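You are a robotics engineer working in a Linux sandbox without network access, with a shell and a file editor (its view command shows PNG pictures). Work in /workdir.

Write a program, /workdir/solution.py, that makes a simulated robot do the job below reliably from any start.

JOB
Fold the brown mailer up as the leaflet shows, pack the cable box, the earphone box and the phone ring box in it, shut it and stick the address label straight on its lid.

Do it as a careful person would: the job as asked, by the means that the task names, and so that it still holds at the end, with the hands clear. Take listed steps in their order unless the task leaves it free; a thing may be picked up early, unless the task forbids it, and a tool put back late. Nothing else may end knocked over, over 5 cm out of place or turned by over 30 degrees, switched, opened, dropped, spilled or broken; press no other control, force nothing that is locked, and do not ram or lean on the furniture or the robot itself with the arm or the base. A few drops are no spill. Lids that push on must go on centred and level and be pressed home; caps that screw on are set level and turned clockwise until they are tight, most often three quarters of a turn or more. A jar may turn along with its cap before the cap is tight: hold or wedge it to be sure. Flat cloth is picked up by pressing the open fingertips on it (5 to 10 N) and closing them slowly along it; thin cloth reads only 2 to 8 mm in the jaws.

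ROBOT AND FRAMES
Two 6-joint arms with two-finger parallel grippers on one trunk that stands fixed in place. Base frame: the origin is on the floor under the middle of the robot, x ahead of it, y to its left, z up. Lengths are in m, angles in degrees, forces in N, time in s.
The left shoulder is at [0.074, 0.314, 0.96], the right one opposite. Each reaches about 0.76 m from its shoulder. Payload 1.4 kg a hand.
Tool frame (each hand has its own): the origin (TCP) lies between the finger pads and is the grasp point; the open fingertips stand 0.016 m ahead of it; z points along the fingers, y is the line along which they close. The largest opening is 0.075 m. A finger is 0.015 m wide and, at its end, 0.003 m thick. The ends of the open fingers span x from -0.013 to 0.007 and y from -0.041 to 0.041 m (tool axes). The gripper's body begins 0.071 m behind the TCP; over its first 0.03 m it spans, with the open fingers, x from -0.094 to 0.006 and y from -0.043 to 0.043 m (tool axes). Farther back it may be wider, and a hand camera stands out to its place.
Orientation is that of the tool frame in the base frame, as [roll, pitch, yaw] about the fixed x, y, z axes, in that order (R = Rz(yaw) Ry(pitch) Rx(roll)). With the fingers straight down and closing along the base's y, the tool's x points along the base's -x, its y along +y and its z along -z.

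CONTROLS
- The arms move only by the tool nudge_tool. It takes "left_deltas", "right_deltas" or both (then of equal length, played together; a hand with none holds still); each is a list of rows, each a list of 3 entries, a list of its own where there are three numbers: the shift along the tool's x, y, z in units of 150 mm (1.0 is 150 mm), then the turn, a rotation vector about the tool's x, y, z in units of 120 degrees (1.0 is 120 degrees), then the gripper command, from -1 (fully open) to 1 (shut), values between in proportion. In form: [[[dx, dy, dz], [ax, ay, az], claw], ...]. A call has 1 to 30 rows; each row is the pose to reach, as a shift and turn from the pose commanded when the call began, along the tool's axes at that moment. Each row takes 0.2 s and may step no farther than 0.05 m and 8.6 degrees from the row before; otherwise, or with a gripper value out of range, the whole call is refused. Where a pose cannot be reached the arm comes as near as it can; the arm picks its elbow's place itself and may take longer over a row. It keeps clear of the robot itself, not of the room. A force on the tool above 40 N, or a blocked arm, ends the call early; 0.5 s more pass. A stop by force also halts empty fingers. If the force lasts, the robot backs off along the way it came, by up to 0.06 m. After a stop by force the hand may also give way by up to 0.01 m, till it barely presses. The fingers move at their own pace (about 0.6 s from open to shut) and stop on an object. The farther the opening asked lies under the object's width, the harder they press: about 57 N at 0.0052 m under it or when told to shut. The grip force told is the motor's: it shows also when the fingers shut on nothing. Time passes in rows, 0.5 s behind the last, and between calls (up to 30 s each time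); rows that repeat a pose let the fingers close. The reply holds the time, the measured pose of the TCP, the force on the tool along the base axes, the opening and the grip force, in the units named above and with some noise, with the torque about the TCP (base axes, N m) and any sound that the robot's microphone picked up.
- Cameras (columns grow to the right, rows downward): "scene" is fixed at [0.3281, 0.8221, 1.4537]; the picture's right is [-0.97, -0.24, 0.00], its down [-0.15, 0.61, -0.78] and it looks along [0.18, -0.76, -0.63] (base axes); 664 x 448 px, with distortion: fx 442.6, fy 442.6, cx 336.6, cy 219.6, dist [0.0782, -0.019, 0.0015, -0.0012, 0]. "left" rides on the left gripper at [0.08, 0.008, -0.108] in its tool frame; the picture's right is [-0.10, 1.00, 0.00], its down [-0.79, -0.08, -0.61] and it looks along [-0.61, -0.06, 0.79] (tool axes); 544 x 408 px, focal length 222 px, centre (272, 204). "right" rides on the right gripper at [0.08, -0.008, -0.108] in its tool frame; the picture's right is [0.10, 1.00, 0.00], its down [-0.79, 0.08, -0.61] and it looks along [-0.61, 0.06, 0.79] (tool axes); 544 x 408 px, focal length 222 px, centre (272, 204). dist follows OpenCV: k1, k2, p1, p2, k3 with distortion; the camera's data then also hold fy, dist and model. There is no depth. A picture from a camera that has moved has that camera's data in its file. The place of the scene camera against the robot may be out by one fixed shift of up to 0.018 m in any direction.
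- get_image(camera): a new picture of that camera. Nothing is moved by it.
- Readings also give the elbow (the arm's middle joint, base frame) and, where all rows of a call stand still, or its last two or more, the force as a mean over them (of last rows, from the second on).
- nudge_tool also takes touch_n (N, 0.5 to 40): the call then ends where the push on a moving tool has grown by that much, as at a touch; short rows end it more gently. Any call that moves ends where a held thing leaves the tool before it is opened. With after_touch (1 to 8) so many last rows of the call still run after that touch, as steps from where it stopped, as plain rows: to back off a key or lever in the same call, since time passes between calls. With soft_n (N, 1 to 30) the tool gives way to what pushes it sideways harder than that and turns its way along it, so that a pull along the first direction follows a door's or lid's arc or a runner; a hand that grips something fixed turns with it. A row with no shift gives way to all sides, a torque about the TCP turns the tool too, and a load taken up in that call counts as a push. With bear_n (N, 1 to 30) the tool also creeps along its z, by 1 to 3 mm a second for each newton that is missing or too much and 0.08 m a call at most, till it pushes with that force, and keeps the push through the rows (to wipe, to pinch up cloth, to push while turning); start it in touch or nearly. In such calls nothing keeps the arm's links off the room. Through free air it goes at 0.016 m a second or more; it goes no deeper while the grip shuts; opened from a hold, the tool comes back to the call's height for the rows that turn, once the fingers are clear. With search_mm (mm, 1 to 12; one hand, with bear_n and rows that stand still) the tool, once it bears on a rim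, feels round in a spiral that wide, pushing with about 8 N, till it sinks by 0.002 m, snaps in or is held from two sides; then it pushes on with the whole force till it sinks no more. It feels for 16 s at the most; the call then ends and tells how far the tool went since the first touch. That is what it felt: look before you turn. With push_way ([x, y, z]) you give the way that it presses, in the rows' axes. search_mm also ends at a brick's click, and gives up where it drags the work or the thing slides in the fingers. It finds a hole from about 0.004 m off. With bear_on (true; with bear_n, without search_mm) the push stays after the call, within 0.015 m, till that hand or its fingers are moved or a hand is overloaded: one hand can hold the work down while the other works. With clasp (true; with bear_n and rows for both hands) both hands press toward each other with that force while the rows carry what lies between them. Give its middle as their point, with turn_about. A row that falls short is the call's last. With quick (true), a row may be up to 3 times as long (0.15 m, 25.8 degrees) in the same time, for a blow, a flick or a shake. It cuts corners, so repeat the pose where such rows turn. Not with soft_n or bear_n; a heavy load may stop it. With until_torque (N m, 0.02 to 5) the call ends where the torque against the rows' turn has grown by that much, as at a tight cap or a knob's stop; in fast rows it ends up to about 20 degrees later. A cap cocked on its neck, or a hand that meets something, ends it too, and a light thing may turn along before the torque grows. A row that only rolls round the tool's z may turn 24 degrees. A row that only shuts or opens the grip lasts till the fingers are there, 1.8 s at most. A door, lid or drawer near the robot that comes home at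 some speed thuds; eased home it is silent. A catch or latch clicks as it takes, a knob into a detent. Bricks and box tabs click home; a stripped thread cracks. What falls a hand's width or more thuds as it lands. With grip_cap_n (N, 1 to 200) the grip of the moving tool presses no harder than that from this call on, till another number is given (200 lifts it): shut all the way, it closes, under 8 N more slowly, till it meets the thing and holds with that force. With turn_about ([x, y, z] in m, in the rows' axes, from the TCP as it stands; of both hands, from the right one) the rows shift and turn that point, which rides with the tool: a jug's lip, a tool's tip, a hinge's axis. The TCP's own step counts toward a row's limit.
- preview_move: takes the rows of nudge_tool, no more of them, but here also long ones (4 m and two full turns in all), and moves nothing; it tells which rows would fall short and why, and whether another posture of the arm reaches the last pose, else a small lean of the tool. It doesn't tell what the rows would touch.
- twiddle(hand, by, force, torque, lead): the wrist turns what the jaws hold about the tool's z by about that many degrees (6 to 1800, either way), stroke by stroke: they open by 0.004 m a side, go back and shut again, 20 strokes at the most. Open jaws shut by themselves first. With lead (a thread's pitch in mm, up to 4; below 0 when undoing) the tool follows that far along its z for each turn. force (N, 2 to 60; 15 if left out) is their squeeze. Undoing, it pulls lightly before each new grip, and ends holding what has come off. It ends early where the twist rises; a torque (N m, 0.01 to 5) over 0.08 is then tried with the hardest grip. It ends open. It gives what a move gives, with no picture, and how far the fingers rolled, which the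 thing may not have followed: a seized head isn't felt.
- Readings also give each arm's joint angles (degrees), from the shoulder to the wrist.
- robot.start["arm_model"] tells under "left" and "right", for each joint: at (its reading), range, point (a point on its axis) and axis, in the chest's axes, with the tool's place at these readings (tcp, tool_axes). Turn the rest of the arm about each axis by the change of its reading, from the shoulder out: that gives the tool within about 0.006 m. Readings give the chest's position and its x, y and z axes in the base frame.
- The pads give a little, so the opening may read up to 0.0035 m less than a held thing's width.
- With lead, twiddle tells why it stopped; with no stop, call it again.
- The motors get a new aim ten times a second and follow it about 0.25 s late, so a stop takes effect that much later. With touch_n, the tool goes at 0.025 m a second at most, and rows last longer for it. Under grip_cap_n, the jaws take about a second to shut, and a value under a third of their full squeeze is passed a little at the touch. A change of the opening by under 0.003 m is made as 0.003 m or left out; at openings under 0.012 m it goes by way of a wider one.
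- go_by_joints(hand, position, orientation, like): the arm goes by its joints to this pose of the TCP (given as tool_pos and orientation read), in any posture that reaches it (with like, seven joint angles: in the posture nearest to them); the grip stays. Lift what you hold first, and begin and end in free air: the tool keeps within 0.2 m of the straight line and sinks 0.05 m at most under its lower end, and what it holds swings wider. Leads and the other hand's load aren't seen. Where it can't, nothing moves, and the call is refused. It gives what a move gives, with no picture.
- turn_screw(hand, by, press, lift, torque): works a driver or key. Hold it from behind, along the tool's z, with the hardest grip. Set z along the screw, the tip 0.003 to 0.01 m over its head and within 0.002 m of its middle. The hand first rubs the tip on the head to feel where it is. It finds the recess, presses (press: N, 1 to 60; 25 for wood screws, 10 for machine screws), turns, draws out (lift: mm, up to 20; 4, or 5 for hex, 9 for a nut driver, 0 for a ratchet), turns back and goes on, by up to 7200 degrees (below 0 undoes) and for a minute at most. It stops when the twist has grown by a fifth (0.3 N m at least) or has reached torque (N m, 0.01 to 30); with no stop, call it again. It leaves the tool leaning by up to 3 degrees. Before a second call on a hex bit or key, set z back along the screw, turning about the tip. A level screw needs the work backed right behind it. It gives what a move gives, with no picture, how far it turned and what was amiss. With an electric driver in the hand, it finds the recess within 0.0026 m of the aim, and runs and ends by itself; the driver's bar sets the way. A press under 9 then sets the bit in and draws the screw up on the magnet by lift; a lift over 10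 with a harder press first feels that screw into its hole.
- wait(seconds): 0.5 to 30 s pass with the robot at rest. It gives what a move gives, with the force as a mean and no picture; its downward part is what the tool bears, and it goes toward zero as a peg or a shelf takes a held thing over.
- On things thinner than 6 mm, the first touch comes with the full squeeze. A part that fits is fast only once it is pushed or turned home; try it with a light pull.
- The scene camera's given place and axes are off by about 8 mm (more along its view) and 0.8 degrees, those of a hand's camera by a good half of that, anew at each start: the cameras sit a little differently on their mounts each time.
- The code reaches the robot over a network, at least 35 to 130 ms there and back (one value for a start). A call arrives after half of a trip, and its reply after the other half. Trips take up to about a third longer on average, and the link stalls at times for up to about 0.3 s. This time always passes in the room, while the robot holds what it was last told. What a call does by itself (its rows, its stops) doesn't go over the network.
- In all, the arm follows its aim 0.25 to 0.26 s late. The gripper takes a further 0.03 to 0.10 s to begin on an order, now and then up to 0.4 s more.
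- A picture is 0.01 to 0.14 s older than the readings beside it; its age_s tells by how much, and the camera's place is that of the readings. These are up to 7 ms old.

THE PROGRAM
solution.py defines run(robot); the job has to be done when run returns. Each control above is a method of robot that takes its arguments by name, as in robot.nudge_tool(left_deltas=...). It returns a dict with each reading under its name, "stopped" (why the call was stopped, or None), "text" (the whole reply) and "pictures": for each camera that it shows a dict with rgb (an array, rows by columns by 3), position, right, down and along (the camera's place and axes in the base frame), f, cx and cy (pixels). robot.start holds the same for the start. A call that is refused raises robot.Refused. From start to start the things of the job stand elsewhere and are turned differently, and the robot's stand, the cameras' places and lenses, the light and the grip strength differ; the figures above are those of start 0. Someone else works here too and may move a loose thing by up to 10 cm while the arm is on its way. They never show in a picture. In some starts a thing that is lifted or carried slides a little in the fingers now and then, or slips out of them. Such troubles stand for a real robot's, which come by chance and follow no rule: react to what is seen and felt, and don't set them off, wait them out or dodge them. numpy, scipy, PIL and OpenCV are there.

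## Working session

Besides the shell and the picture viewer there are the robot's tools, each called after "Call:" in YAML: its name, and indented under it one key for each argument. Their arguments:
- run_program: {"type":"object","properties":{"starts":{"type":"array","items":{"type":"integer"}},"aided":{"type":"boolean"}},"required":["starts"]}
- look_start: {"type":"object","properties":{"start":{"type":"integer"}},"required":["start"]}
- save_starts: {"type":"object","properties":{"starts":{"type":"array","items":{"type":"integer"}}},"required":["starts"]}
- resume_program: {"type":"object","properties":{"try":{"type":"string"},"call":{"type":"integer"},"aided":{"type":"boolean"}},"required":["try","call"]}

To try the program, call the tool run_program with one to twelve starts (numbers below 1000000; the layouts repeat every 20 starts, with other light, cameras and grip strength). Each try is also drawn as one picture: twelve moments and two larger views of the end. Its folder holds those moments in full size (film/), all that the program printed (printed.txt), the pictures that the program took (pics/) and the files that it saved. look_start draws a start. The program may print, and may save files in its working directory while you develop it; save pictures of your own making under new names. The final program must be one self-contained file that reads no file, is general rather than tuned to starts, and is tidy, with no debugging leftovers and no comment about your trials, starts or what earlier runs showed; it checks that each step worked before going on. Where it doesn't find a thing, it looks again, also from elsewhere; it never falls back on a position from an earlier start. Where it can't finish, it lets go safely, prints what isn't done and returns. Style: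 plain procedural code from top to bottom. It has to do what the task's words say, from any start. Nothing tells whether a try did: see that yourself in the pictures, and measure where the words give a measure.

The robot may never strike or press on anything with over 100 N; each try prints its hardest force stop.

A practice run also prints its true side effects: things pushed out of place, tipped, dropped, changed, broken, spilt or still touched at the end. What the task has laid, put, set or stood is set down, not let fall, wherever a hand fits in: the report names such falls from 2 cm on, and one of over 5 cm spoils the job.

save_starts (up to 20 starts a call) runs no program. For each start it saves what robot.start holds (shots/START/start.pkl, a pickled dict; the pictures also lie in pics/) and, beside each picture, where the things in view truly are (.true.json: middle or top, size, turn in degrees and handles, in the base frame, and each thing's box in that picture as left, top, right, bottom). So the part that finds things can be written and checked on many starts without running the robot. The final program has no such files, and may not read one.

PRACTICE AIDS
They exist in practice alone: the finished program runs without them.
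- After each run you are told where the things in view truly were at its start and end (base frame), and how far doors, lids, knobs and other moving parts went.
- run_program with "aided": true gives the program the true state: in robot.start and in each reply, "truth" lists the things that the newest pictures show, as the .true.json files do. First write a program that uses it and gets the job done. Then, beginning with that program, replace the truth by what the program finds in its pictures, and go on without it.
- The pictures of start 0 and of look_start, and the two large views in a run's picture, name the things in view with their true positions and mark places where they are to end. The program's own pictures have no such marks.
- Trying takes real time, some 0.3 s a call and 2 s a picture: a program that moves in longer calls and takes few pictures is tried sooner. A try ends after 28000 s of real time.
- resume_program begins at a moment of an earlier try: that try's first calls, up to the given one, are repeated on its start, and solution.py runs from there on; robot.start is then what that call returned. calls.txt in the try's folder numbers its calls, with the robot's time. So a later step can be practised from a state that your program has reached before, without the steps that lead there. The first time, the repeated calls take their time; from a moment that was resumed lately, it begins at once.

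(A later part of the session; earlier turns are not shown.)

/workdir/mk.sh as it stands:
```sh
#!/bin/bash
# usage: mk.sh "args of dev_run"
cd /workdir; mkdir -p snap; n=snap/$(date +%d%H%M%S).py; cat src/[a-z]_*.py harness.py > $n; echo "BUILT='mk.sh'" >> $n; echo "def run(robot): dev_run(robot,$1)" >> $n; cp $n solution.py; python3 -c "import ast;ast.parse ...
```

```bash
cd /workdir; cat src/f_walls.py
```

```text
"## Getting ready"
def calibrate():
    """Learn the cameras' and joints' errors from the fingers and from the flat mailer."""
    park(*HANDS,width=75); views=pictures(*CAMERAS)
    for view in views[:2]:
        first=S.robot.start['pictures'][view.camera]['rgb']
        S.mounts[view.camera]=find_mount(view.camera,view.picture|{'rgb':np.maximum(view.picture['rgb'],first)})
    for view in views: learn_wood(view)
    result=locate('mailer','right',lambda more:find_blank(views+more[:1])); adopt(result); work_at(*result.x[:3])
    for spot,heading,pitch,lean in(((150,-20,130),30,15,0),((170,50,120),75,35,0),((140,20,110),0,12,35)):
        place=S.place; work_at(np.clip(place[0],330,400),place[1],-90)
        aims={h:[aim(h,np.multiply(spot,(s,1,1)),hand(heading*s,pitch,lean*s))] for h,s in SIDE.items()}
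        work_at(*place); move(aims,step=45); look()
    park(*HANDS)
def note_obstacle(name,frames,*span): S.obstacles[name]=blocks(span,origin=frames[1][0],R=frames[0][0])
def survey():
    """Find what stands round the mailer."""
    S.obstacles={}
    note_obstacle('feeder',standing(locate('label','right',find_label).x),-62,62,-40,105,-75,3)
    note_obstacle('tray',standing(locate('tray','left',find_tray).x),-127,127,-77,77,0,21)
    note_obstacle('leaflet',leaning(locate('leaflet','right',find_leaflet).x),-212,212,-5,300,-30,3)
    park(*HANDS); look()
def clearance(points,place):
    """How far points of the mailer are from the other things when it stands at this place."""
    return point_gap(points@rot(Z,place[2]).T+[*place[:2],TABLE_TOP],joined(*S.obstacles.values()))
def clear_place(xs,ys,yaws,fold,hardest,*shunned):
    """The place with the most room for the mailer and for the hardest aims of the next steps."""
    points,now=sheet(S.fold|fold),S.place
    def margins(place):
        work_at(*place); found=[1.5*clearance(points,place),30-abs(place[0]-xs[0])/6-abs(place[2]+90)/2,40-abs(place[1])/10]
        found+=[point_gap(mailer_points(),shape)/2 for shape in shunned]
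        return found+[min(room(h,goal,goal.width or 0)) for h,goal in hardest()] if found[0]>0 else[found[0]-99]
    place=best(itertools.product(xs,ys,yaws),margins); work_at(*now)
    return np.array(place,float)
def drag(goal):
    """Slide the flat mailer to a place under two fingers."""
    start=S.place
    def margins(option):
        (x,y),heading,pitch=option; found=[x]
        for place in(goal,start):
            work_at(*place); aims={h:aim(h,(x*s,y,3),hand(heading*s,pitch),force=-8*Z) for h,s in SIDE.items()}
            found+=room('left',aims['left'],0)+room('right',aims['right'],0,[arm_blocks('left',*aims['left'].pose,0)])
        return found
    (x,y),heading,pitch=best(itertools.product(((100,10),(100,75),(100,165)),(20,45,70),(10,20,30)),margins); work_at(*start)
    def both(height,**push): return {h:[aim(h,(x*s,y,height),hand(heading*s,pitch),0,**push)] for h,s in SIDE.items()}
    move(both(90),step=40); look()
    if np.linalg.norm(S.place-start)>8: return
    move(both(12),step=40); move(both(3,force=-8*Z),step=4)
    start=S.place; poses={h:where(h) for h in HANDS}; paths={h:[] for h in HANDS}
    routes=[start+(goal-start)*np.linspace(1/8,1,8)[:,None]**power for power in itertools.product((1,.5,2),repeat=3)]; points=sheet(S.fold)
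    for place in best(routes,lambda route:[min(clearance(points,place),15) for place in route]):
        last=S.place; work_at(*place)
        for h,(p,R) in poses.items():
            way=8*(np.r_[place[:2]-last[:2],0]+(rot(Z,place[2])-rot(Z,last[2]))@p)@work_frame()[1]
            paths[h].append(aim(h,p,R,force=4.5*way/(np.linalg.norm(way)+3)-8*Z))
    move(paths,step=12); move({h:[aim(h,where(h)[0]+up*Z,where(h)[1]) for up in(3,100)] for h in HANDS},step=25); look()
def square_up():
    def hardest(): return [('right',goal) for goal in(aim('right',(88,228,2),hand(0,17,50)),aim('right',(50,228,10),hand(0,25,8),60),under_flap(136,1),over_flap(30,220))]
    goal=clear_place(range(335,270,-10),range(-120,120,10),(-90,-100,-110),{},hardest)
    for _ in range(5):
        if(abs(S.place-goal)<(8,8,3)).all(): break
        drag(goal)
    require((abs(S.place-goal)<(15,15,6)).all(),'the mailer does not lie square'); park(*HANDS)
"## Back and front walls"
def lifted(angle):
    """The folds when the flap is pushed up and the back wall follows."""
    return {'back':angle,'lid':min(9,.55*angle),'flap':0}
def under_flap(angle,push):
    return touch('right','flap',(45,228),lifted(angle) if push else{'back':angle},hand(0,np.clip(20-angle/5,-5,20),50),push,drag=-push*X)
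def lift_flap():
    """Raise the flap off the table by the friction of one finger against its edge."""
    h,tip,squeeze='right',fingertip(-1,60),-5.5*X
    if S.fold['back']>5: return
    def at_edge(angle,pitch,force,lift=0,level=1.5):
        p=on('flap',72.5,228,fold=lifted(angle))
        return aim(h,p+(level-1.5)*Z,hand(0,pitch+min(angle,22),8),60,tip,force+lift*unit(np.cross(X,p-[0,51.5,1.5])))
    pitch=best(range(10,31,5),lambda pitch:room(h,at_edge(0,pitch,squeeze),60)[:1]+[60-pitch]); R=hand(0,pitch,8)
    pin('left',[(x,38,75) for x in(-45,-65,-90)],30,-squeeze[:2]/2,[at_edge(angle,pitch,squeeze) for angle in(0,30)],[lifted(30)],-500,60,[0])
    go(h,aim(h,(80,228,55),R,60,tip),step=40); look(); trim=settle(h,np.array([80,228,12.]),R,60,tip)*[1,1,0]
    go(h,aim(h,trim+[80,228,-4],R,60,tip),step=4); edge=np.array([72.5,228,where(h,tip)[0][2]]); give=compliance(h,edge,R,tip)[2]
    go(h,aim(h,edge,R,60,tip,squeeze-Z*(give@squeeze+3)/give[2]),step=8); go(h,at_edge(0,pitch,squeeze,0,edge[2]),step=5)
    go(h,*[at_edge(angle,pitch,squeeze,.5,edge[2]) for angle in range(5,31,5)],step=25); rest(10)
    go(h,at_edge(30,pitch,5*X)); unpin('left'); go(h,aim(h,(170,205,110),hand(0,17,50),0)); look({'back':9,'lid':0},{'back':0})
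    require(S.fold['back']>5,'the flap did not come up')
def push_flap():
    """Reach under the flap and push it up."""
    if S.fold['back']>28: return
    lift_flap(); h='right'; angle=S.fold['back']; p=on('flap',0,228)*[1,1,0]+2*Z; R=hand(0,20-angle/5,50); go(h,aim(h,p+[100,0,70],R,0))
    pin('left',[(-65,y,56) for y in(0,-15)],22,(0,1),[under_flap(a,1) for a in(50,78)],[lifted(80)])
    go(h,aim(h,p+88*X,R),aim(h,p+48*X,R),step=12); go(h,*[under_flap(a,1) for a in np.linspace(angle+12,78,6)],step=25); rest(10)
    go(h,*[under_flap(a,0) for a in(60,45,28)],step=22); unpin('left'); look({'back':40},{'back':angle})
    require(S.fold['back']>28,'the back wall did not come up')
def pin_side(path,folds): pin('left',[(-175,5,75),(-190,5,75),(-194,13,56)],23,(0,.5),path,[lifted(angle) for angle in(90,110,125,137)]+folds,headings=[90])
def fold_back():
    if S.fold['back']>66: return
    h='right'; angle=S.fold['back']; pin_side([under_flap(136,1)],[])
    go(h,under_flap(angle-20,0)); go(h,*[under_flap(a,1) for a in np.linspace(angle,136,7)]); rest(15)
    go(h,*[under_flap(a,0) for a in(115,90,62)],step=25); p,R=where(h); go(h,aim(h,p+70*X,R)); unpin('left'); park('left')
    look({'back':78},{'back':angle}); require(S.fold['back']>66,'the back wall does not stand')
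def over_flap(angle,spot,away=0):
    return touch('right','flap',(0,spot),{'back':angle,'lid':0},hand(0,np.interp(angle,(35,85),(28,18)),20),0,60,away=away,face=-1)
def rock():
    """Tip the mailer onto its back wall, so that the front wall sticks up."""
    h='right'; angle=S.fold['back']+.7*S.fold['lid']
    go(h,aim(h,(120,-20,225),hand(0,14,25),60),over_flap(angle+8,262,35),over_flap(angle+8,241,5))
    go(h,*[over_flap(a,np.interp(a,(30,angle),(220,238))) for a in np.linspace(angle,30,6)],step=12)
    go(h,aim(h,where(h)[0]+[60,0,100],hand(0,28,25)),aim(h,(150,0,250),hand(60,20))); look({'rock':angle-6},{'rock':0})
    require(S.fold['rock']>55,'the mailer did not tip over')
def fold_front():
    """Hold the front wall and bring the base down again, which folds the wall."""
    h='right'
    if S.fold['front']>35 and not S.fold['rock']: return
    if S.fold['rock']<55: rock()
    take_wall(h); go(h,holding(h,{'rock':58}),step=15); start=S.place; goal=clear_place((392,385),range(-120,120,10),(-90,-100),{'rock':0,'front':100},lambda:[(h,under_flap(130,1)),*side_aims('left')]); path=[]
    for tilt,angle,t in((50,14,0),(40,32,.1),(30,48,.35),(20,64,.6),(10,80,.85),(0,100,1)):
        work_at(*start+t*(goal-start)); path.append(holding(h,{'rock':tilt,'front':angle},-1.5*Z))
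    go(h,*path,step=12); rest(3); S.fold['rock']=0; look({'front':100})
    require(S.fold['front']>75,'the front wall did not fold')
def press_back():
    """Crease the back wall far over, so that it stands upright afterward."""
    h='right'; angle=S.fold['back']-10; R=hand(30,0,30)
    down=[touch(h,name,(30,spot),{'back':a},R,push,drag=-.4*push*rot(X,a)@Y) for name,spot,a,push in(('flap',228,128,1),('lid',180,129,1),('lid',135,130,1.2),('back',90,131,2))]
    go(h,aim(h,(160,20,170),hand(0,15,40),0),aim(h,on('flap',45,228,fold={'back':angle})+[70,8,0],hand(0,10,50)),under_flap(angle,0))
    go(h,*[under_flap(a,1) for a in np.linspace(angle+12,120,5)]); go(h,*down,step=15)
    go(h,*[touch(h,'back',(30,96),{'back':a},R,push) for a,push in((140,6),(150,14),(156,22))],step=8); rest(25)
    go(h,*down[::-1],*[under_flap(a,0) for a in(115,95,80)],step=25); p,R=where(h); go(h,aim(h,p+80*X,R))
    look({'back':98,'lid':3,'front':49,'left back ear':-44,'right back ear':-44},{'left back ear':-15,'right back ear':-15})
    go(h,aim(h,p+[140,0,20],R),aim(h,(175,-20,170),hand(0,15,40)))
def press_walls():
    pin_side([under_flap(130,1),wall_grip('right',0)],[lifted(155)])
    if S.grips: free_wall('right'); look({'front':S.fold['front']})
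    if S.fold['back']<89: press_back()
    unpin('left'); go('left',aim('left',(-150,-20,150),hand(-45,25))); look({'front':S.fold['front']})
    require(S.fold['back']>87 and S.fold['front']>38,'the front and back walls do not stand')
"## Side walls"
"# How a hand is turned as it sweeps an ear in, as (ear's angle, heading, pitch, lean)."
EAR_SWEEPS={'back':np.array([(-44,0,5,48),(0,0,8,48),(45,10,32,45),(90,28,32,45),(130,15,38,42),(160,0,38,40)]),'front':np.array([(0,-30,15,30),(45,-18,28,33),(90,0,30,28),(140,0,26,14)])}
def side_aims(h):
    s=SIDE[h]
    return [(h,aim(h,p,R)) for p,R in(((225*s,-8,15),hand(0,10,48*s)),((125*s,100,60),hand(0,5,48*s)),((80*s,106,25),hand(0,5,48*s)),((125*s,-60,35),hand(30*s,15,30*s)))]+[(h,aim(h,(85*s,-5,20),hand(0,33),10,force=-20*Z))]
def steady(h,front):
    """Hold the front wall with this hand alone, at the given angle."""
    take_wall(h); free_wall(OTHER[h]); go(h,holding(h,{'front':front},-2*Z)); S.fold['front']=front
def carry(h,goal):
    go(h,holding(h,{'up':6})); work_at(*goal); go(h,holding(h,{'up':6}),holding(h,{},-2*Z),step=15); look()
def fold_ear(h,end):
    s=SIDE[h]; name='%s %s ear'%(h,end); sweep=EAR_SWEEPS[end]; spot=(114*s,75 if end=='back' else -81)
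    def R(a):
        heading,pitch,lean=[np.interp(a,sweep[:,0],column) for column in sweep.T[1:]]
        return hand(-heading*s,pitch,lean*s)
    def ear(a,push,away=0): return touch(h,name,spot,{name:a},R(a),push,away=away)
    go(h,aim(h,on(name,*spot)+[85*s,0,70],R(S.fold[name]),0),step=25); look(); angle=S.fold[name]
    go(h,ear(angle,0,12),step=25); angles=[*np.linspace(angle+10,166,12)]+[130,100,80,100,120,135,150,166]*(end=='front')
    go(h,*[ear(a,np.interp(a,(90,160),(2,4))) for a in angles],step=12); rest(10)
    go(h,*[ear(a,0) for a in(130,100,75)],step=15); p,R=where(h); go(h,aim(h,p+[45*s,-15,70],R)); look({name:100,'back':80},{name:angle,'back':S.fold['back']},{name:60})
def fold_ears(h):
    steady(OTHER[h],82 if h=='left' else 90)
    if h=='right': park(h); carry('left',clear_place((385,378),range(0,190,10),(-90,-100),{},lambda:side_aims(h)))
    for end in('back','front'):
        name='%s %s ear'%(h,end)
        for _ in range(2):
            if S.fold[name]<80: fold_ear(h,end)
        require(S.fold[name]>=80,'the %s does not stay in'%name)
def crease_side(h):
    """Roll the box toward a side wall, which the table then bends up."""
    o,s,name=OTHER[h],SIDE[h],h+' outer'; front=82 if h=='left' else 90
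    if S.fold[name]>12: return
    park(h); steady(o,front)
    go(o,*[holding(o,{'roll':a*s},-1.5*Z) for a in(10,20,30,40)],step=12); rest(10)
    go(o,*[holding(o,{'roll':a*s,'front':front if a else 91},-2*Z) for a in(28,15,0)],step=15); S.fold['front']=90
    go(h,aim(h,(225*s,-8,115),hand(0,10,48*s),0),step=40); look({name:22},{name:3})
    require(S.fold[name]>12,'the %s side did not come up'%h)
def lift_side(h):
    """Stand a side wall up from below, and turn its inner wall over the ears with the finger that is farther in."""
    s,outer,top,inner=SIDE[h],h+' outer',h+' top',h+' inner'; angle=S.fold[outer]; x,_,z=on(inner,187*s,-8)
    def R(a): return hand(0,np.interp(a,(20,70),(10,33)),s*np.interp(a,(20,90),(48,20)))
    go(h,*[aim(h,(x+out*s,-8,height),R(angle),0) for out,height in((42,z+90),(42,max(z-22,6)),(0,max(z-22,6)))],step=25)
    stages=[(a,0) for a in np.linspace(angle+8,55,4)]+[(61,14),(67,25),(73,36),(78,46),(83,56),(88,66)]
    go(h,*[touch(h,inner,(187*s,-8),{outer:a},R(a),1,width,fingertip(s,width)) for a,width in stages],step=15)
    go(h,*[touch(h,inner,(187*s,-5),{outer:90,top:.7*a,inner:.3*a},R(90),2.5,66,fingertip(s,66)) for a in(10,25,40,60,80,95)],step=10)
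def right_side(h):
    """Stand up a side wall that has sprung open after it was rolled, with the finger that is farther out."""
    s,outer=SIDE[h],h+' outer'; tip=fingertip(-s,66); angle=S.fold[outer]
    def R(a): return hand(0,np.interp(a,(20,70),(10,33)),48*s)
    def wall(a,push): return touch(h,outer,(130*s,-5),{outer:a},R(a),push,66,tip)
    go(h,*[aim(h,(x*s,-5,z),R(angle),66,tip) for x,z in((130,120),(185,90),(165,42))],wall(angle-12,0),step=25)
    go(h,*[wall(a,1.5) for a in np.linspace(angle,90,4)],step=12)
def pinch_side(h):
    """Press the inner wall down and pinch it against the outer one."""
    s=SIDE[h]; down=((55,55,41,4),(62,48,32,5),(63,36,29,5),(62,22,29,4),(62,16,29,3))
    go(h,*[aim(h,(x*s,-5,z),hand(0,33,s*np.interp(z,(25,52),(0,20))),width,fingertip(s,width),(-s,0,-push)) for x,z,width,push in down for _ in range(2)],step=6)
    go(h,*[aim(h,((90-width/2)*s,-5,z),hand(0,33),width,force=-push*Z) for width,z,push in((22,17,1),(16,19,0),(0,22,0),(0,22,0)) for _ in range(2)])
def seat_tabs(h):
    """Slide down the double wall with a light pinch until its tabs click into the base."""
    s,R=SIDE[h],hand(0,33); p=np.array([85*s,-5,22])
    for width in(8.5,8,8.9):
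        if S.clicked or opening(h)<6: break
        go(h,*[aim(h,spot,R,14) for spot in(where(h)[0],p+6*Z,p+6*Z)]); go(h,*[aim(h,p+6*Z,R,width)]*3); go(h,aim(h,p,R,force=-16*Z),step=6)
        dbg(print('   pinch %.1f %.0f'%(opening(h),S.reading[h+'_finger_force']),where(h)[0].round()))
    p=where(h)[0]; go(h,aim(h,p,R),*[aim(h,p,R,40)]*2); go(h,aim(h,(80*s,-15,90),hand(0,28,10*s)))
def press_side(h):
    s=SIDE[h]; R=hand(0,25,45*s); go(h,aim(h,(76*s,-10,75),R,0))
    for push in(3,8): go(h,aim(h,(76*s,-10,54),R,force=-push*Z),step=6); rest(1)
    go(h,aim(h,(90*s,-10,90),R))
def roll_side(h):
    """Roll a side wall over the ears until its tabs lock in the base, and press it home."""
    s,names=SIDE[h],[h+' '+name for name in('outer','top','inner','back ear','front ear')]; steady(OTHER[h],90)
    locked,*loose=[dict(zip(names,angles)) for angles in((90,84,95,90,90),(52,48,65,90,90),(50,25,73,90,90),(15,80,10,103,103),(45,5,5,103,103))]
    expected,pressed={name:S.fold[name] for name in names},False
    for turn in range(8):
        look(expected,*loose); expected=locked; outer,top,inner=[S.fold[name] for name in names[:3]]; stands=outer>82 and top+inner>130
        if turn==7 or stands and pressed and S.clicked: break
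        if not stands: S.clicked=False; (lift_side if top+inner<45 else right_side)(h); pinch_side(h); seat_tabs(h)
        elif pressed: go(h,*[aim(h,(85*s,-5,z),hand(0,33),24) for z in(90,90,28)],step=15); seat_tabs(h)
        else: press_side(h)
        pressed=stands and not pressed
    require(stands,'the %s side wall did not lock'%h); S.locked|=locked
```

```bash
cd /workdir; cat src/g_pack.py src/h_lid.py src/i_run.py
```

```text
"## Packing"
"# Each box: its colour, its size, whether it is taken by its ends, how far ahead of the fingers its middle is, its place in the mailer and the hand's pitch there."
ITEMS={'cable box':(blue_mask,(80,40,16),False,0,(-38,8),34),'earphone box':(white_mask,(62,42,17),True,7,(23,28),42),'phone ring box':(orange_mask,(50,40,16),True,3,(23,-11),24)}
def shift_box(goal):
    """Carry the open box to a place by its front wall."""
    if(abs(S.place-goal)>(14,20,6)).any(): park('right'); take_wall('left'); carry('left',goal)
    free_wall('left'); park(*HANDS); look()
def ready_box():
    """Stand the box where it can be packed, far enough from the tray for the hand to work there."""
    def hardest(): return [('left',aim('left',(23,y,8),hand(0,pitch),width)) for y,pitch,width in((-14,28,56),(12,42,68))]+[('left',wall_grip('left',50,back)) for back in(0,75)]
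    centres,axes,halves=S.obstacles['tray']
    shift_box(clear_place((385,400),range(-80,80,10),(-90,-100,-110),{},hardest,(centres,axes,halves+[70,70,250])))
def pick(name):
    """Take a box with the left hand; returns its middle and its axes in the tool frame."""
    h='left'; mask,size,ends,ahead,_,wanted=ITEMS[name]; width=size[not ends]; card=mailer_points()
    found=locate(name,h,lambda views:find_block(views,mask,size,4,range(190,700,9),range(0,620,9),range(0,180,15))).x
    def margins(option):
        work_at(*found[:2],option[0]); R=hand(0,option[1])
        aims=[aim(h,p+up,R) for up in(0*Z,30*Z-50*R[:,2],90*Z-50*R[:,2])]
        return [min(*room(h,goal,width+20)[:2],point_gap(card,arm_blocks(h,*goal.pose,width+20))) for goal in aims]+[60-2*abs(option[1]-wanted)]
    for _ in range(4):
        p=np.array([0,-ahead,found[3]+6])
        yaw,pitch=best([(found[2]+turn-90*ends,pitch) for turn in(-90,90) for pitch in range(wanted-20,38,5)],margins)
        work_at(*found[:2],yaw); R=hand(0,pitch); high=aim(h,p+30*Z-50*R[:,2],R,min(width+24,75))
        go(h,high,step=40); go(h,aim(h,p+30*Z,R),step=20)
        result=find_block(pictures(h,'scene'),mask,size,4,around(found[0],108,9),around(found[1],108,9),range(0,180,15),found)
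        dbg(judge_thing(name,result))
        require(result.good,'the %s was not seen from close by'%name); adopt(result)
        change=result.x-found; change[2]=(change[2]+90)%180-90; found=found+change
        if np.linalg.norm(change[:3])<10: break
        go(h,high)
    work_at(*found[:2],yaw+change[2]); p[2]=found[3]+6; trim=settle(h,p+20*Z,R); go(h,aim(h,p+trim*[1,1,0],R),step=8)
    go(h,*[aim(h,p+trim*[1,1,0],R,0)]*2,grip_cap_n=12); tool,axes=where(h,0*Z)
    require(abs(opening(h)-width+1)<4,'the %s is not between the fingers'%name)
    way=[aim(h,p+up,R) for up in(0*Z,30*Z,80*Z-40*R[:,2])]; S.way_back[h]=way[::-1]; go(h,*way[1:],step=25)
    return ((found[3]+size[2]/2)*Z-tool)@axes*[1,0,1],axes.T@rot(Z,90*(not ends))
def pack(name):
    h='left'; mask,size,ends,_,(x,y),pitch=ITEMS[name]; width=size[not ends]; home=S.place
    if not S.load or opening(h)<width-6:
        S.load=None; S.way_back.clear()
        if name in S.tried and is_packed(name): return
        S.tried.add(name)
        try: S.load=pick(name)
        finally: work_at(*home)
    R=hand(0,pitch,-4*np.sign(x)*(y>0)); side=aim(h,(-230,-30,130),hand(0,20))
    go(h,side,aim(h,(x,-30,125),R),step=40); require(opening(h)>width-6,'the %s slipped out'%name); look()
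    middle,axes=held_block(h,pictures(h),mask,size,*S.load); p=np.array([x,y,4+abs(R@axes)[2]@size/2])
    go(h,aim(h,p+70*Z-10*Y,R,tip=middle),step=20); go(h,*[aim(h,p+step,R,tip=middle) for step in((0,-10,17),(0,-2,3),(0,0,0))],step=10)
    require(opening(h)>width-6,'the %s slipped out'%name); S.load=None; S.way_back.clear()
    go(h,*[aim(h,p+step,R,width+6,middle) for step in((0,0,0),(0,0,0),(0,0,20),(0,-30-y,110))],step=20,grip_cap_n=200); look()
    require(is_packed(name),'the %s does not lie in its place'%name); go(h,side,step=40)
def is_packed(name):
    mask,size,ends,_,spot,_=ITEMS[name]; origin,frame=work_frame(); wanted=np.r_[(origin+frame@[*spot,0])[:2],S.place[2]+90*(not ends),3]
    result=fit_thing(pictures('left','scene'),mask,block_shape(*size),standing,wanted,[5,5,6,1],(18,10,6))
    dbg(judge_thing(name,result))
    return result.found>=8 and(abs(result.x-wanted)<(12,12,20,6)).all()
"## Lid"
def on_lid_edge(h,z=1.5,spot=152): return on('lid',61*SIDE[h],spot,z),hand(90*SIDE[h],65)
def ready_lid():
    """Stand the box where its lid can be worked from both sides."""
    def hardest():
        aims=[('right',aim('right',(20,70,200),hand(90,45),60,fingertip(1,60)))]
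        for h,s in SIDE.items():
            p,R=on_lid_edge(h); aims+=[(h,aim(h,p-90*R[:,2],R,50)),(h,aim(h,p,hand(90*s,72),60))]
        return aims
    shift_box(clear_place((385,400),range(30,80,10),(-90,-100,-80),{},hardest))
def hold_lid(h):
    if h in S.grips: return
    s=SIDE[h]; p,R=on_lid_edge(h); go(h,aim(h,(200*s,20,140),hand(60*s,40),50),aim(h,p-88*R[:,2],R)); look()
    p,R=on_lid_edge(h); go(h,aim(h,p,R),step=15); go(h,*[aim(h,p,R,0)]*3)
    require(1.2<opening(h)<6,'the lid is not between the fingers'); note_grip(h,'lid')
def swing(h,name,finger,tip,angle,end,push,most,stride):
    """Fold a panel of the lid; the push follows how far the finger trails, and the other hand pushes back."""
    parent,point,axis,_=PANELS[name]; hinge,axis=on(parent,*point),frames_at({})[parent][0]@axis
    o=OTHER[h]; hold,hold_axes=where(o); reached=angle; origin,frame=work_frame()
    for _ in range(20):
        angle=min(angle+stride,max(reached+2*stride,angle),end); goal=finger(angle,push); p=(goal.pose[0]+goal.pose[1]@tip-origin)@frame
        force=-.7*push*frames_at({name:angle})[name][0][:,2]*[1,1,0]
        move({h:[goal],o:[aim(o,hold,hold_axes,force=force,moment=np.cross(p-hold,force))]},step=12)
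        (now,axes),(other,other_axes)=where(h,tip),where(o)
        wanted,got=np.cross(axis,p-hinge),np.cross(axis,hold+hold_axes@other_axes.T@(now-other)-hinge)
        lag=np.arctan2(np.cross(got,wanted)@axis,wanted@got); reached=angle-np.degrees(lag)
        push=np.clip(push+(.6 if lag>0 else .1)*lag*np.linalg.norm(wanted)**3/(wanted@compliance(h,p,axes,tip)@wanted),0,most)
        if angle==end and reached>end-15: break
    return aim(o,hold,hold_axes)
def fold_flap():
    """Break the flap's crease with a short, hard stroke, and then swing the flap over."""
    h,R,tip='right',hand(90,45),fingertip(1,60); hold_lid('left')
    def finger(a,push,away=0): return touch(h,'flap',(20,246),{'flap':a},R,push,60,tip,away,.2*push*frames_at({'flap':a})['flap'][0][:,1])
    go(h,aim(h,(180,20,170),hand(60,30),60,tip),aim(h,(160,78,195),R,60,tip)); look()
    for end,push in[(42,10)]*int(S.fold['flap']<8)+[(102,6)]*2:
        angle=S.fold['flap']
        if angle>55: break
        go(h,aim(h,(160,78,195),R,60,tip),finger(angle,0,16)); go(h,finger(angle+8,3),step=12); calm=swing(h,'flap',finger,tip,angle+8,end,push,16,17); rest(5)
        move({h:[finger(.88*end,4),finger(.74*end,1),finger(.57*end,0),finger(.5*end,0,20)],'left':[calm]},step=12); go(h,aim(h,(160,50,200),R,60,tip),step=25)
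        look({'flap':.6*end},{'flap':.3*end})
    require(S.fold['flap']>55,'the flap does not stay folded')
def let_go(h):
    """Release whatever part of the mailer the hand holds."""
    if h not in S.grips or S.grips[h][0]=='front': return free_wall(h)
    del S.grips[h]; s,name=SIDE[h],h+' wing'; p,R=where(h); axes=frames_at({})['lid'][0]
    if S.fold[name]<120: go(h,*[aim(h,p,R,40)]*2,aim(h,p-88*R[:,2],R),step=20)
    else: go(h,*[aim(h,p,R,25)]*2,aim(h,p+axes@[15*s,4,10],R,60),aim(h,p+axes@[72*s,42,10],R),step=10); S.fold[name]=103
def fold_wing(h):
    """Swing a wing round and pinch it against the lid; the hand keeps that hold."""
    s,name=SIDE[h],h+' wing'; tip=fingertip(s,60)
    (hold_lid if S.fold[OTHER[h]+' wing']<40 or OTHER[h] in S.grips else take_wall)(OTHER[h]); let_go(h)
    def R(a): return hand(90*s,np.interp(a,(40,120),(52,70)))
    def finger(a,push,away=0): return touch(h,name,(112*s,158),{name:a},R(a),push,60,tip,away)
    go(h,aim(h,(170*s,75,135),R(0),60,tip)); look(); angle=S.fold[name]
    go(h,finger(angle,0,12)); calm=swing(h,name,finger,tip,angle,135,3.5,10,23); p,axes=on_lid_edge(h,3,164 if h=='left' else 152)
    move({h:[aim(h,p-s*width/6*X,axes,width) for width in(45,30,30,18,18,0,0,0)],OTHER[h]:[calm]},step=10)
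    require(3.2<opening(h)<8,'the %s is not pinched against the lid'%name); S.fold[name]=175; note_grip(h,'lid'); look()
def tuck_lid():
    """Bring the lid down with the wings inside the walls, and push the flap in behind the front wall."""
    h,o='left','right'; let_go(o); p,R=where(h); hinge=on('lid',0,109.3); angle=S.fold['lid']; pusher=hand(58,62)
    def lid(a,push=0):
        turn=rot(X,a-angle); q=hinge+turn@(p-hinge); force=-.8*push*Y
        moment=min(a/20,1)*250*X+np.cross(hinge-q,-5*Z)*X+np.cross(on('flap',0,240,fold={'lid':a,'flap':112})-q,force)
        return aim(h,q,turn@R,force=force-5*Z,moment=moment)
    def flap(a,bend,push,away=0): return touch(o,'flap',(0,np.interp(a,(52,67),(246,234))),{'lid':a,'flap':bend},pusher,push,away=away)
    def margins(place):
        work_at(*place)
        return [slack(h,*goal.command) for goal in(lid(51),lid(67),lid(67,6.5))]
    start=S.place; goal=np.array(best([(max(405,start[0]),start[1],yaw) for yaw in range(-122,-80,3)],margins)); path=[]
    for a in(5,15,25,35,44,51): work_at(*start+(goal-start)*a/51); path.append(lid(a))
    go(h,*path,step=10); S.fold['lid']=51; go(o,aim(o,(150,-80,140),hand(70,40),0),aim(o,(35,-85,125),pusher)); go(o,flap(51,S.fold['flap'],0,10),step=12)
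    for a,bend,push in((51,75,2),(51,88,4.5),(51,100,5.5),(51,110,6),(52,120,6),(56,120,6),(60,120,6.5),(64,118,6.5),(67,115,6.5)):
        move({h:[lid(a,push)],o:[flap(a,bend,push)]},step=6)
    move({h:[lid(67)],o:[flap(67,100,0,14)]},step=6); go(o,aim(o,(20,-60,125),hand(65,55)),step=12); look({'lid':67,'flap':102},{'flap':64})
    require(S.fold['flap']>82,'the flap is not behind the front wall')
def shut_lid():
    h,o,R='right','left',hand(70,45)
    def lid(a,push,away=0,drag=0): return touch(h,'lid',(5,190),{'lid':a},R,push,away=away,drag=drag)
    if o in S.grips:
        tuck_lid(); go(h,lid(S.fold['lid'],0,20),lid(S.fold['lid'],3.5,drag=X),step=12)
        p,axes=where(o); p=p-8*frames_at({})['lid'][0][:,2]; del S.grips[o]; S.fold['left wing']=103
        go(o,*[aim(o,p,axes,30)]*2,aim(o,p-25*axes[:,2],axes),aim(o,(-115,-5,98),rot(X,50)@hand(-90,55)),step=8); go(o,aim(o,(-170,-5,120),hand(-80,35)))
        look({'lid':72,'flap':100},{'lid':52,'flap':60})
    else: go(h,aim(h,(120,-20,170),R,0),lid(S.fold['lid'],0,20))
    require(S.fold['lid']>60 and S.fold['flap']>80,'the flap is not behind the front wall')
    for a,push in((74,4),(80,4.5),(86,5),(90,7),(90,12)): go(h,lid(max(a,S.fold['lid']),push),step=6)
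    rest(3); go(h,lid(90,0),aim(h,where(h)[0]+[30,0,80],R),step=10); rest(5); look({'lid':90,'flap':90},{'lid':70},{'lid':52,'flap':60})
    require(S.fold['lid']+S.fold['back']>175,'the lid does not stay shut')
"## Label"
LABEL=(56,78,1)
"# The fingers' place on the label, and the label's place on the lid."
LABEL_GRIP=np.array([6,-30,0])
LABEL_SPOT=np.array([15,2,61])
def flat_grip(tilt):
    """Orientation of a hand that pinches a level sheet from the front right."""
    z=rot(Z,130)@rot(Y,tilt)@X; x=unit(np.cross(Z,z))
    return np.array([x,np.cross(z,x),z]).T
def take_label():
    h,back='right',rot(Z,-50)@X; found=locate('label',h,find_label).x; p=LABEL_GRIP+77*Z
    for _ in range(3):
        work_at(*found[:3]); go(h,aim(h,p+45*back+70*Z,hand(40,25),50,PAD),step=35)
        result=find_block(pictures(h,'scene'),label_mask,LABEL,74,around(found[0],108,9),around(found[1],108,9),around(-90,30,15),found)
        dbg(judge_thing('label',result))
        require(result.good,'the label was not seen from close by'); adopt(result); moved=np.linalg.norm(result.x-found)>12; found=result.x
        if not moved: break
    work_at(*found[:3]); R=flat_grip(best((22,25,28),lambda tilt:room(h,aim(h,p+34*back,flat_grip(tilt),50,PAD),50)[:2]+[60-2*tilt]))
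    go(h,aim(h,p+38*back+10*Z,R,50,PAD),step=35); trim=settle(h,p+34*back,R,50,PAD)
    go(h,aim(h,p+trim,R,50,PAD),step=10); go(h,*[aim(h,p+trim,R,width,PAD) for width in(30,15,0,0)])
    way=[aim(h,p+up,R,0,PAD) for up in(0*Z,12*Z,(0,-15,35),(0,-30,80))]; go(h,way[1],step=4); go(h,*way[2:],step=12)
    require(opening(h)>.12,'the label is not between the fingers'); S.way_back[h]=way[::-1]
def lay_label():
    """Bring the label down on the lid, hold it there with the other hand and draw the fingers out."""
    h,o,finger='right','left',hand(-90,43); p=LABEL_SPOT+LABEL_GRIP; flat=flat_grip(0)
    tilt=best(range(14,30,2),lambda tilt:room(h,aim(h,p+6*Z,flat_grip(tilt),0,PAD),14)[:2]+[112-3*tilt])
    move({h:[aim(h,p+step,flat_grip(tilt),0,PAD) for step in((110,0,110),(0,0,55))],o:[aim(o,(-110,10,130),finger,0)]}); look()
    require(opening(h)>.12,'the label slipped out'); middle,axes=held_block(h,pictures('scene'),label_mask,LABEL,PAD-LABEL_GRIP@flat,flat.T)
    "# A slanting label turns as it falls flat."
    turn=rot(Z,-tilt**2/130)@(flat@axes).T; R,back=turn@flat_grip(tilt),turn@rot(Z,-50)@X; p=LABEL_SPOT+turn@flat@(PAD-middle)
    dbg(print('   tilt',tilt))
    for height in(30,21,14,8): trim=settle(h,p+height*Z-back*(height-8)/8,R,0,PAD)
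    spot=LABEL_SPOT+[-12,20,0]; p=p+trim+14*Z; go(o,aim(o,spot+15*Z,finger),step=25); go(o,aim(o,spot,finger,force=-6*Z),step=4)
    S.way_back.clear(); S.labelled=True; go(h,*[aim(h,p,R,14,PAD)]*2); go(h,aim(h,p+32*back+3*Z,R,14,PAD),step=4)
    go(h,aim(h,p+32*back+[60,20,50],R,14,PAD),step=20); go(o,aim(o,spot+12*Z,finger),step=8)
def stick_label():
    o,finger,home='left',hand(-90,43),S.place
    if not S.labelled:
        try:
            if not S.way_back or opening('right')<.12: S.way_back.clear(); take_label()
        finally: work_at(*home)
        lay_label()
    for x,y in((15,25),(15,0),(-15,-5),(-15,-28),(15,-28)):
        spot=LABEL_SPOT+[x,y,0]; go(o,aim(o,spot+12*Z,finger,0),step=20); go(o,aim(o,spot,finger,force=-5*Z),aim(o,spot+12*Z,finger),step=6)
    park('right'); go(o,aim(o,(-60,0,140),finger),step=25); look(); origin,frame=work_frame(); wanted=np.r_[(origin+frame@LABEL_SPOT)[:2],S.place[2],59]
    result=fit_thing(pictures(*CAMERAS),label_mask,block_shape(*LABEL),standing,wanted,[5,5,5,1],(18,10,6))
    dbg(print('   label off',(result.x-wanted).round(),result.found,result.missed))
    require(result.good and(abs(result.x-wanted)<(15,15,8,5)).all(),'the label does not lie straight on the lid')
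    require(S.fold['lid']+S.fold['back']>175,'the lid does not stay shut'); park(*HANDS)
"## The job"
STEPS=[(calibrate,),(survey,),(square_up,),(lift_flap,),(push_flap,),(fold_back,),(fold_front,),(press_walls,),*[(step,h) for h in HANDS for step in(fold_ears,crease_side,roll_side)],(ready_box,),*[(pack,name) for name in ITEMS],(ready_lid,),(fold_flap,),(fold_wing,'right'),(fold_wing,'left'),(shut_lid,),(stick_label,)]
def begin(robot):
    vars(S).update(robot=robot,reading=robot.start,aims={},clicked=False,grips={},locked={},load=None,way_back={},labelled=False,tried=set(),stirred=set(),fold=dict.fromkeys(FOLDS,0),mounts={},wood={},obstacles={})
    S.errors={camera:np.zeros(6) for camera in CAMERAS}; S.usual=np.zeros(18); S.doubt=np.diag(np.r_[[1.2]*12,[8]*3,[.7]*3]**2); work_at(0,0,0)
    for h in HANDS: stand_still(h)
def back_away(h):
    """Draw a hand back along its fingers and up; a box in the left hand stays in it."""
    p,R=where(h); width=S.aims[h].width if opening(h)<1 or h=='left' and S.load else min(opening(h)+14,75)
    def path(way):
        back=p-way*R[:,2]; up=np.maximum(back,(-999,-999,110)); s=SIDE[h]; out=np.maximum(up*[s,1,1],(180,-999,160))*[s,1,1]
        return [aim(h,spot,R,width) for spot in(p,p,back,up,out)]
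    go(h,*path(best((60,40,20,0),lambda way:[min(room(h,goal,width)[:2]) for goal in path(way)]+[5+way/10])),step=20)
def withdraw():
    """Let go of the mailer and take both hands away from it."""
    for h in HANDS[::-1]:
        try:
            let_go(h)
            if where(h)[0][2]<200 or abs(where(h)[0][0])<180: back_away(h)
        except Trouble as trouble: print('The %s hand did not get clear: %s.'%(h,trouble))
    park(*HANDS)
    dbg(print('   sync',*[(S.aims[h].command[0]-read_pose(h,S.reading)[0]).round() for h in HANDS]))
def attempt(step,*arguments):
    """Do a step; where it does not work, stand back, see how things are and try again."""
    for tries in range(1,4):
        try:
            if tries>1:
                withdraw()
                if S.place.any(): look(lost=True)
            return step(*arguments)
        except Trouble as trouble:
            print('%s, try %d: %s.'%(step.__name__,tries,trouble))
            dbg(snag(trouble))
    raise Trouble('%s did not work'%step.__name__)
def give_up():
    """Put back what is in the hands and stand clear."""
    try:
        withdraw()
        for h,way in S.way_back.items():
            go(h,*way,step=15); width=min(opening(h)+14,75)
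            go(h,*[SimpleNamespace(**vars(goal)|{'width':width}) for goal in(way[-1],*way[::-1])],step=15); park(h)
    except Trouble as trouble: print('The hands did not get clear: %s.'%trouble)
def run(robot):
    begin(robot)
    for k,step in enumerate(STEPS):
        try: attempt(*step)
        except Trouble:
            give_up(); print('Not done:',', '.join(' '.join([job.__name__.replace('_',' '),*parts]) for job,*parts in STEPS[k:]))
            return
    print('The mailer is folded, packed, shut and labelled.')
```

```bash
cd /workdir; cat harness.py reh.py dv.py g5.py
```

```text
# development hooks: truth comparison, saving of state and pictures
import glob,pickle,os,sys,time,traceback
np.set_printoptions(precision=1,suppress=True,linewidth=200)
D=SimpleNamespace(n=0,truth={},shots=[],step=0,key=None,tag='')
TRUE={'front wall':'front','back wall':'back','lid':'lid','tuck flap':'flap'}
for _h in HANDS:
    for _a,_b in(('front ear','front ear'),('back ear','back ear'),('outer wall','outer'),('wall top','top'),('inner wall','inner'),('lid wing','wing')): TRUE[_h+' '+_a]=_h+' '+_b
_print=print
def print(*a,**k):
    if 'mk.sh' in globals().get('BUILT',''):
        with open('log.txt','a') as f: _print(*a,file=f)
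        if str(a[0]).startswith(('TROUBLE','real','Not done')): _print(*a)
    else: _print(*a,**k)
def short(n): return n if ' ' not in n else ''.join(w[0] for w in n.split())
def dbg(*a): pass
def audit(*a): pass
def note(name,r):
    D.n+=1
    if name in('nudge_tool','wait'):
        f=sys._getframe(2)
        while f.f_code.co_name in('go','move','rest','settle','_rest'): f=f.f_back
        T=getattr(D,'trace',None)
        if T is None: T=D.trace=open('trace.txt','w',1)
        try: _print(D.n,'%s:%d'%(f.f_code.co_name,f.f_lineno),*['%s %s F%s w%.1f'%(h[0],where(h)[0].round().astype(int),(np.array(r[h+'_ft_force'])@work_frame()[1]).round().astype(int),opening(h)) for h in HANDS],file=T)
        except Exception: pass
    if r.get('heard'): print('   heard',r['heard'])
    if r.get('stopped'): print('   stop',r['stopped'][:70])
    new={TRUE.get(t['name'][13:],t['name']):dict(t,t=D.n) for t in r.get('truth',[])}; D.truth.update(new)
    if 'brown mailer' in new and new['brown mailer']['tilt']<2:
        b=new['brown mailer']
        for n,kids,e in(('back',('lid','left back ear','right back ear'),Y),('front',('left front ear','right front ear'),-Y),('left outer',('left top',),-X),('right outer',('right top',),X)):
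            k=next((k for k in kids if k in new),None)
            if n not in new and k:
                p=(np.array(new[k]['pivot'])-b['centre'])@rot(Z,b['yaw'])*1000; D.truth[n]=dict(t=D.n,now=(np.degrees(np.arctan2(p[2],p@e-(51.5 if e[1] else 88.3)))+90)%360-90)
def state(): return pickle.loads(pickle.dumps({k:v for k,v in vars(S).items() if k not in('robot','clues','reading')}))
def keep(views):
    f=sys._getframe(2); chain=[]
    while f and f.f_code.co_name not in('run','attempt') and len(chain)<3: chain.append(f.f_code.co_name); f=f.f_back
    D.tag='<'.join(chain)
    D.shots.append(dict(tag=D.tag,n=D.n,pics={v.camera:v.picture for v in views},read={k:v for k,v in S.reading.items() if k not in('pictures','truth','text')},truth=dict(D.truth),S=state(),args={k:v for k,v in sys._getframe(2).f_locals.items() if k in('expected','others')}))
def true_place(T):
    b=T['brown mailer']; pose=np.r_[np.array(b['centre'][:2])*1000,b['yaw']]
    if b['tilt']>30: pose[:2]+=(rot(Z,b['yaw'])@Y)[:2]*51.5*(np.cos(np.radians(b['tilt']))-1)
    return pose,b['tilt']
def verdict(result,T,n):
    out=['%d/%d'%(result.found,result.missed)]; fold=dict(zip(FOLDS,result.x[3:]))
    if 'brown mailer' not in T: return out+[result.x[:3].round(),*['%s=%.0f'%(short(k),v) for k,v in fold.items() if abs(v)>8]]
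    pose,tilt=true_place(T); out+=[pose.round().astype(int),'e',(result.x[:3]-pose).round().astype(int)]
    if tilt>1: out.append('tilt=%.0f(%+.0f)'%(tilt,fold['rock']-tilt))
    for k in HINGES:
        if k in T and T[k]['t']>n-4:
            d=fold[k]-T[k]['now']; old=D.__dict__.setdefault('shown',{})
            o=old.get(k,(0,0))
            if abs(d-o[1])>(12 if k[-3:] in('top','ner') else 5) or abs(T[k]['now']-o[0])>5: out.append('%s=%.0f(%+.0f)'%(short(k),T[k]['now'],d)); old[k]=T[k]['now'],d
    return out
def judge(result,views):
    v=verdict(result,D.truth,D.n); key=np.r_[v[1],v[3]] if len(v)>3 and isinstance(v[2],str) and v[2]=='e' else None; last=getattr(D,'last',None)
    if key is None or last is None or len(v)>4 or abs(key-last).max()>4 or not result.good or result.missed>.15*result.found: print(' ',len(D.shots)-1,D.tag[5:].split('<')[0],*v,'' if result.good else 'BAD'); D.last=key
def judge_thing(name,result):
    t=D.truth.get({'label':'address label','mailer':'brown mailer'}.get(name,name)); x=result.x[:3]
    e=x-[t['centre'][0]*1000,t['centre'][1]*1000,t['yaw']] if t else 0*x; e[2]=(e[2]+90)%180-90
    print(' ',len(D.shots)-1,name,'%d/%d'%(result.found,result.missed),result.x[:4].round().astype(int),*(['e',e.round().astype(int),'tilt',t['tilt']] if t else []),'' if result.good else 'BAD')
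def judge_held(name,result): print(' ',len(D.shots)-1,'held',name,'%d/%d'%(result.found,result.missed),result.x)
def peek(tag=''):
    views=pictures('scene'); T=D.truth
    if 'brown mailer' in T:
        pose,tilt=true_place(T); print('   peek',len(D.shots)-1,tag,pose.round().astype(int),'z%.0f tilt %.0f'%(T['brown mailer']['centre'][2]*1000,tilt),*['%s=%.0f'%(short(k),T[k]['now']) for k in HINGES if k in T and T[k]['t']==D.n and abs(T[k]['now']-S.fold[k])>11])
_rest=rest
def rest(t):
    _rest(t)
    if t>=4 and 'brown mailer' in D.truth: peek(sys._getframe(1).f_code.co_name)
def snag(e): print('   snag',['%s:%d'%(f.name,f.lineno) for f in traceback.extract_tb(e.__traceback__)][1:5]); peek('snag')
def checkpoint(k,name):
    call('wait',seconds=.5); D.step=k; print('== %d %s call %d t %.0f'%(k,name,D.n,S.reading['clock']))
    pickle.dump((state(),D.n,k,D.truth),open('/workdir/st/n_%.2f_%.0f_%.0f.pkl'%(S.reading['clock'],*1000*np.array(S.reading['chest position'][:2])),'wb'))
def restore(robot):
    begin(robot); note('start',robot.start); D.n=0
    if robot.start['clock']<.4: return 0
    def off(f): 
        a=pickle.load(open(f,'rb'))[0]['aims']
        return sum(np.linalg.norm(a[h].pose[0]-read_pose(h,robot.start)[0]) for h in HANDS)
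    fs=[f for f in glob.glob('/workdir/st/n_*.pkl') if abs(float(f.split('_')[1])-robot.start['clock'])<.26]
    f=min(fs,key=lambda f:abs(float(f.split('_')[1])-robot.start['clock'])*100+off(f)); st,D.n,k,D.truth=pickle.load(open(f,'rb')); vars(S).update(st); print('resumed',f)
    return k
def dev_run(robot,last=99,retry=False):
    first=restore(robot); t0=time.time()
    try:
        for k,(step,*a) in enumerate(STEPS):
            if first<=k<=last: checkpoint(k,' '.join([step.__name__,*a])); attempt(step,*a) if retry else step(*a)
        checkpoint(min(last+1,len(STEPS)),'end')
    except Trouble as e: print('TROUBLE',D.step,e,[f.name for f in traceback.extract_tb(e.__traceback__)][1:5]); pictures(*CAMERAS); give_up()
    finally: pickle.dump(D.shots,open('shots.pkl','wb')); print('real %.0f s, began %s'%(time.time()-t0,time.strftime('%H:%M:%S',time.gmtime(t0))))
import sys,glob,pickle,time,traceback
def dbg(*a): pass
_p=print
def print(*a,**k):
    if k: _p(*a,**k)
for _f in sorted(glob.glob('/workdir/src/[a-z]_*.py')): exec(compile(open(_f).read(),_f,'exec'))
np.set_printoptions(precision=0,suppress=True,linewidth=200)
SKIP=[]; O=pickle.load(open('/workdir/obst.pkl','rb')); M={}; G=SimpleNamespace(step="",k=0,things=None,verbose=False,item=None)
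def low(key,v):
    f=sys._getframe(2)
    while f.f_code.co_name in('go','park','settle','move'): f=f.f_back
    if v<M.get(key,(99,))[0] and (key[:4],f.f_code.co_name,f.f_lineno) not in SKIP and (key[:4],f.f_code.co_name) not in(*[('card',n) for n in('take_wall','rock','hold_lid','push_flap','stick_label')],('card','press_back'),('card','roll_side'),('card','pinch_side'),('card','seat_tabs'),('card','press_side'),('card','fold_back')): M[key]=(v,f.f_code.co_name,f.f_lineno)
def move(paths,step=30,**options):
    rows={h:rows_along(S.aims[h],aims,step) for h,aims in paths.items()}; n=max(map(len,rows.values())); origin,frame=work_frame()
    athome=G.home(); card=sheet(S.fold)@frame.T+origin if athome or G.step not in('pack','stick_label') else G.card; athome|=G.step in('pack','stick_label'); G.rows+=n+3
    for i in range(n):
        at={h:rows[h][min(i,len(rows[h])-1)] if h in rows else S.aims[h] for h in HANDS}; sl={h:min(slack(h,*at[h].command),slack(h,*at[h].pose)) for h in HANDS}
        for h in rows: low('slack '+h[0],slack(h,*at[h].command))
        if min(sl.values())<-50: continue
        C={h:arm_blocks(h,*at[h].command,at[h].width) for h in HANDS}; low('hands',gap(C['left'],C['right']))
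        for h in rows:
            T=arm_blocks(h,*at[h].pose,at[h].width); low('trunk '+h[0],gap(some(C[h],slice(9)),TRUNK)); low('table '+h[0],gap(some(T,slice(2,None)),TABLE))
            for name,shape in G.things.items():
                if not((name=='tray' and G.step=='pack') or (name=='feeder' and G.step=='stick_label')): low(name+' '+h[0],gap(T,shape))
            if athome and step>=25 and i<n-1 and h not in S.grips: low('card '+h[0],point_gap(card,some(T,slice(1,None))))
    S.aims|={h:rows[h][-1] for h in rows}
def true_pose(h): return S.aims[h].pose
def look(expected={},*others,lost=False):
    S.fold=S.fold|expected; origin,frame=work_frame(); S.clicked=True; G.place=S.place; G.card=sheet(S.fold)@frame.T+origin
    for name,shape in G.things.items(): low('mailer-'+name,point_gap(sheet(S.fold)@frame.T+origin,shape))
    for h in S.grips: note_grip(h,S.grips[h][0])
def rest(t): G.rows+=5*t
def require(*a): pass
def opening(h): return 8 if G.step!='pack' else 99
def pictures(*a): return []
def adopt(r): pass
_w=work_at
def work_at(*a):
    _w(*a)
    if G.things and sys._getframe(1).f_code.co_name=='drag':
        for name,shape in G.things.items(): low('mailer-'+name,point_gap(sheet(S.fold)@work_frame()[1].T+work_frame()[0],shape))
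def judge_thing(*a): pass
def truth(name): return SimpleNamespace(x=O[G.k].get({'label':'address label'}.get(name,name),O[G.k]['tray']*[1,1,1,0]+[0,0,0,4]).copy(),good=True)
def locate(name,h,finder): G.item=name; park(h); return truth(name)
def find_block(*a): return truth(G.item)
def held_block(h,v,k,s,m,a): return m,a
def fit_thing(v,m,s,f,x,*a): return SimpleNamespace(x=x,good=True,found=1,missed=0)
def is_packed(name): return True
def read_pose0(*a): pass
LIMIT=dict(slack=4,hands=8,trunk=10,table=4,feeder=8,tray=6,leaflet=8,card=3,mailer=4)
def rehearse(k,first=0,last=99,show=True):
    G.k=k; G.rows=0; begin(SimpleNamespace(start=pickle.load(open('/workdir/shots/%d/start.pkl'%k,'rb')))); G.things={}; G.home=lambda:abs(S.place-G.place).max()<1; G.place=np.zeros(3); G.step=''
    work_at(*O[k]['brown mailer'][:3]); park(*HANDS,width=75); survey(); G.things=S.obstacles; out=[]
    for i,(step,*a) in enumerate(STEPS):
        if i<2 or i>last: continue
        M.clear(); G.step=step.__name__
        try:
            step(*a)
            if 'w' in sys.argv: keep=dict(S.aims),dict(S.grips),dict(S.fold); withdraw(); S.aims,S.grips,S.fold=keep
        except Trouble as e: out.append('%s TROUBLE %s %s'%(step.__name__,e,[f.name for f in traceback.extract_tb(e.__traceback__)][1:3])); break
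        bad=['%s %.0f@%s:%d'%(key,*v) for key,v in M.items() if v[0]<LIMIT[key.replace('-',' ').split()[0]]]
        if i>=first and(bad or G.verbose): out.append('%s%s %s: %s'%(step.__name__,''.join(x[:2] for x in a),S.place.round().astype(int),', '.join(bad)))
    if show: print(k,'t=%.0f'%(G.rows/5),'\n   '.join(out),flush=True)
if __name__=='__main__':
    G.verbose='v' in sys.argv
    a,b=map(int,sys.argv[1].split('-'))
    for k in sys.argv[2:]:
        if k not in 'vw': rehearse(int(k),a,b)
import sys,glob,pickle,json,time,os
for _f in sorted(glob.glob('/workdir/src/[a-z]_*.py'))+['/workdir/harness.py']: exec(compile(open(_f).read(),_f,'exec'))
def shots(run,start): return pickle.load(open('/workdir/runs/%03d_start%d/shots.pkl'%(run,start),'rb'))
def load(s):
    vars(S).update(pickle.loads(pickle.dumps(s['S']))); S.reading=s['read']; D.truth=s['truth']; D.n=s['n']; D.tag=s['tag']
    return [make_view(c,p,s['read']) for c,p in s['pics'].items()]
def bgr(p): return (255*(p['rgb'][...,::-1]/255.)**.7).astype(np.uint8).copy()
def overlay(views,scale=1,masks=None):
    clues,found,d=S.clues; i=0; out=[]
    for v,c in zip(views,clues):
        im=cv2.resize(bgr(v.picture) if masks is None else cv2.cvtColor(((masks(v)+1)*100).astype(np.uint8),8),None,fx=2,fy=2)
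        for k in range(len(c.seen)):
            p=(c.centre[k]+d[i]*c.normal[k]+.5)*2-.5; e=c.normal[k][::-1]*[1,-1]*4
            cv2.line(im,tuple(((p-e)*16).astype(int)),tuple(((p+e)*16).astype(int)),((0,255,0) if c.outline[k] else (255,255,0)) if found[i] else ((0,0,255) if c.outline[k] else (255,0,255)),1,cv2.LINE_AA,4); i+=1
        if v.camera=='scene' and len(c.seen): im=cv2.resize(cv2.getRectSubPix(im,(544,408),tuple(2*c.centre.mean(0))),None,fx=2,fy=2)
        out.append(cv2.resize(im,(int(544*scale),int(408*scale)),interpolation=cv2.INTER_AREA))
    return out
def save(I,n=3):
    while len(I)%n and len(I)>n: I.append(I[0]*0)
    cv2.imwrite('/workdir/v/a.png',np.vstack([np.hstack(I[i:i+n]) for i in range(0,len(I),n)]))
def replay(s):
    """repeat a saved look"""
    global pictures
    views=load(s); old=pictures; pictures=lambda *c:views
    try: look(s['args'].get('expected',{}),*s['args'].get('others',()))
    except Trouble as e: print(e)
    pictures=old
    return views
from dv import *
I=[]
for a in sys.argv[1:]:
    r,k,i=map(int,a.split(':')); s=shots(r,k)[i]
    for c,p in s['pics'].items():
        im=bgr(p)
        if c=='scene':
            v=[x for x in load(s) if x.camera=='scene'][0]; m=project(p,camera_pose(v),np.r_[S.place[:2],800]); im=cv2.resize(cv2.getRectSubPix(im,(300,225),tuple(m)),(544,408),interpolation=cv2.INTER_CUBIC)
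        I.append(cv2.resize(im,(480,360),interpolation=cv2.INTER_AREA))
save(I)
```

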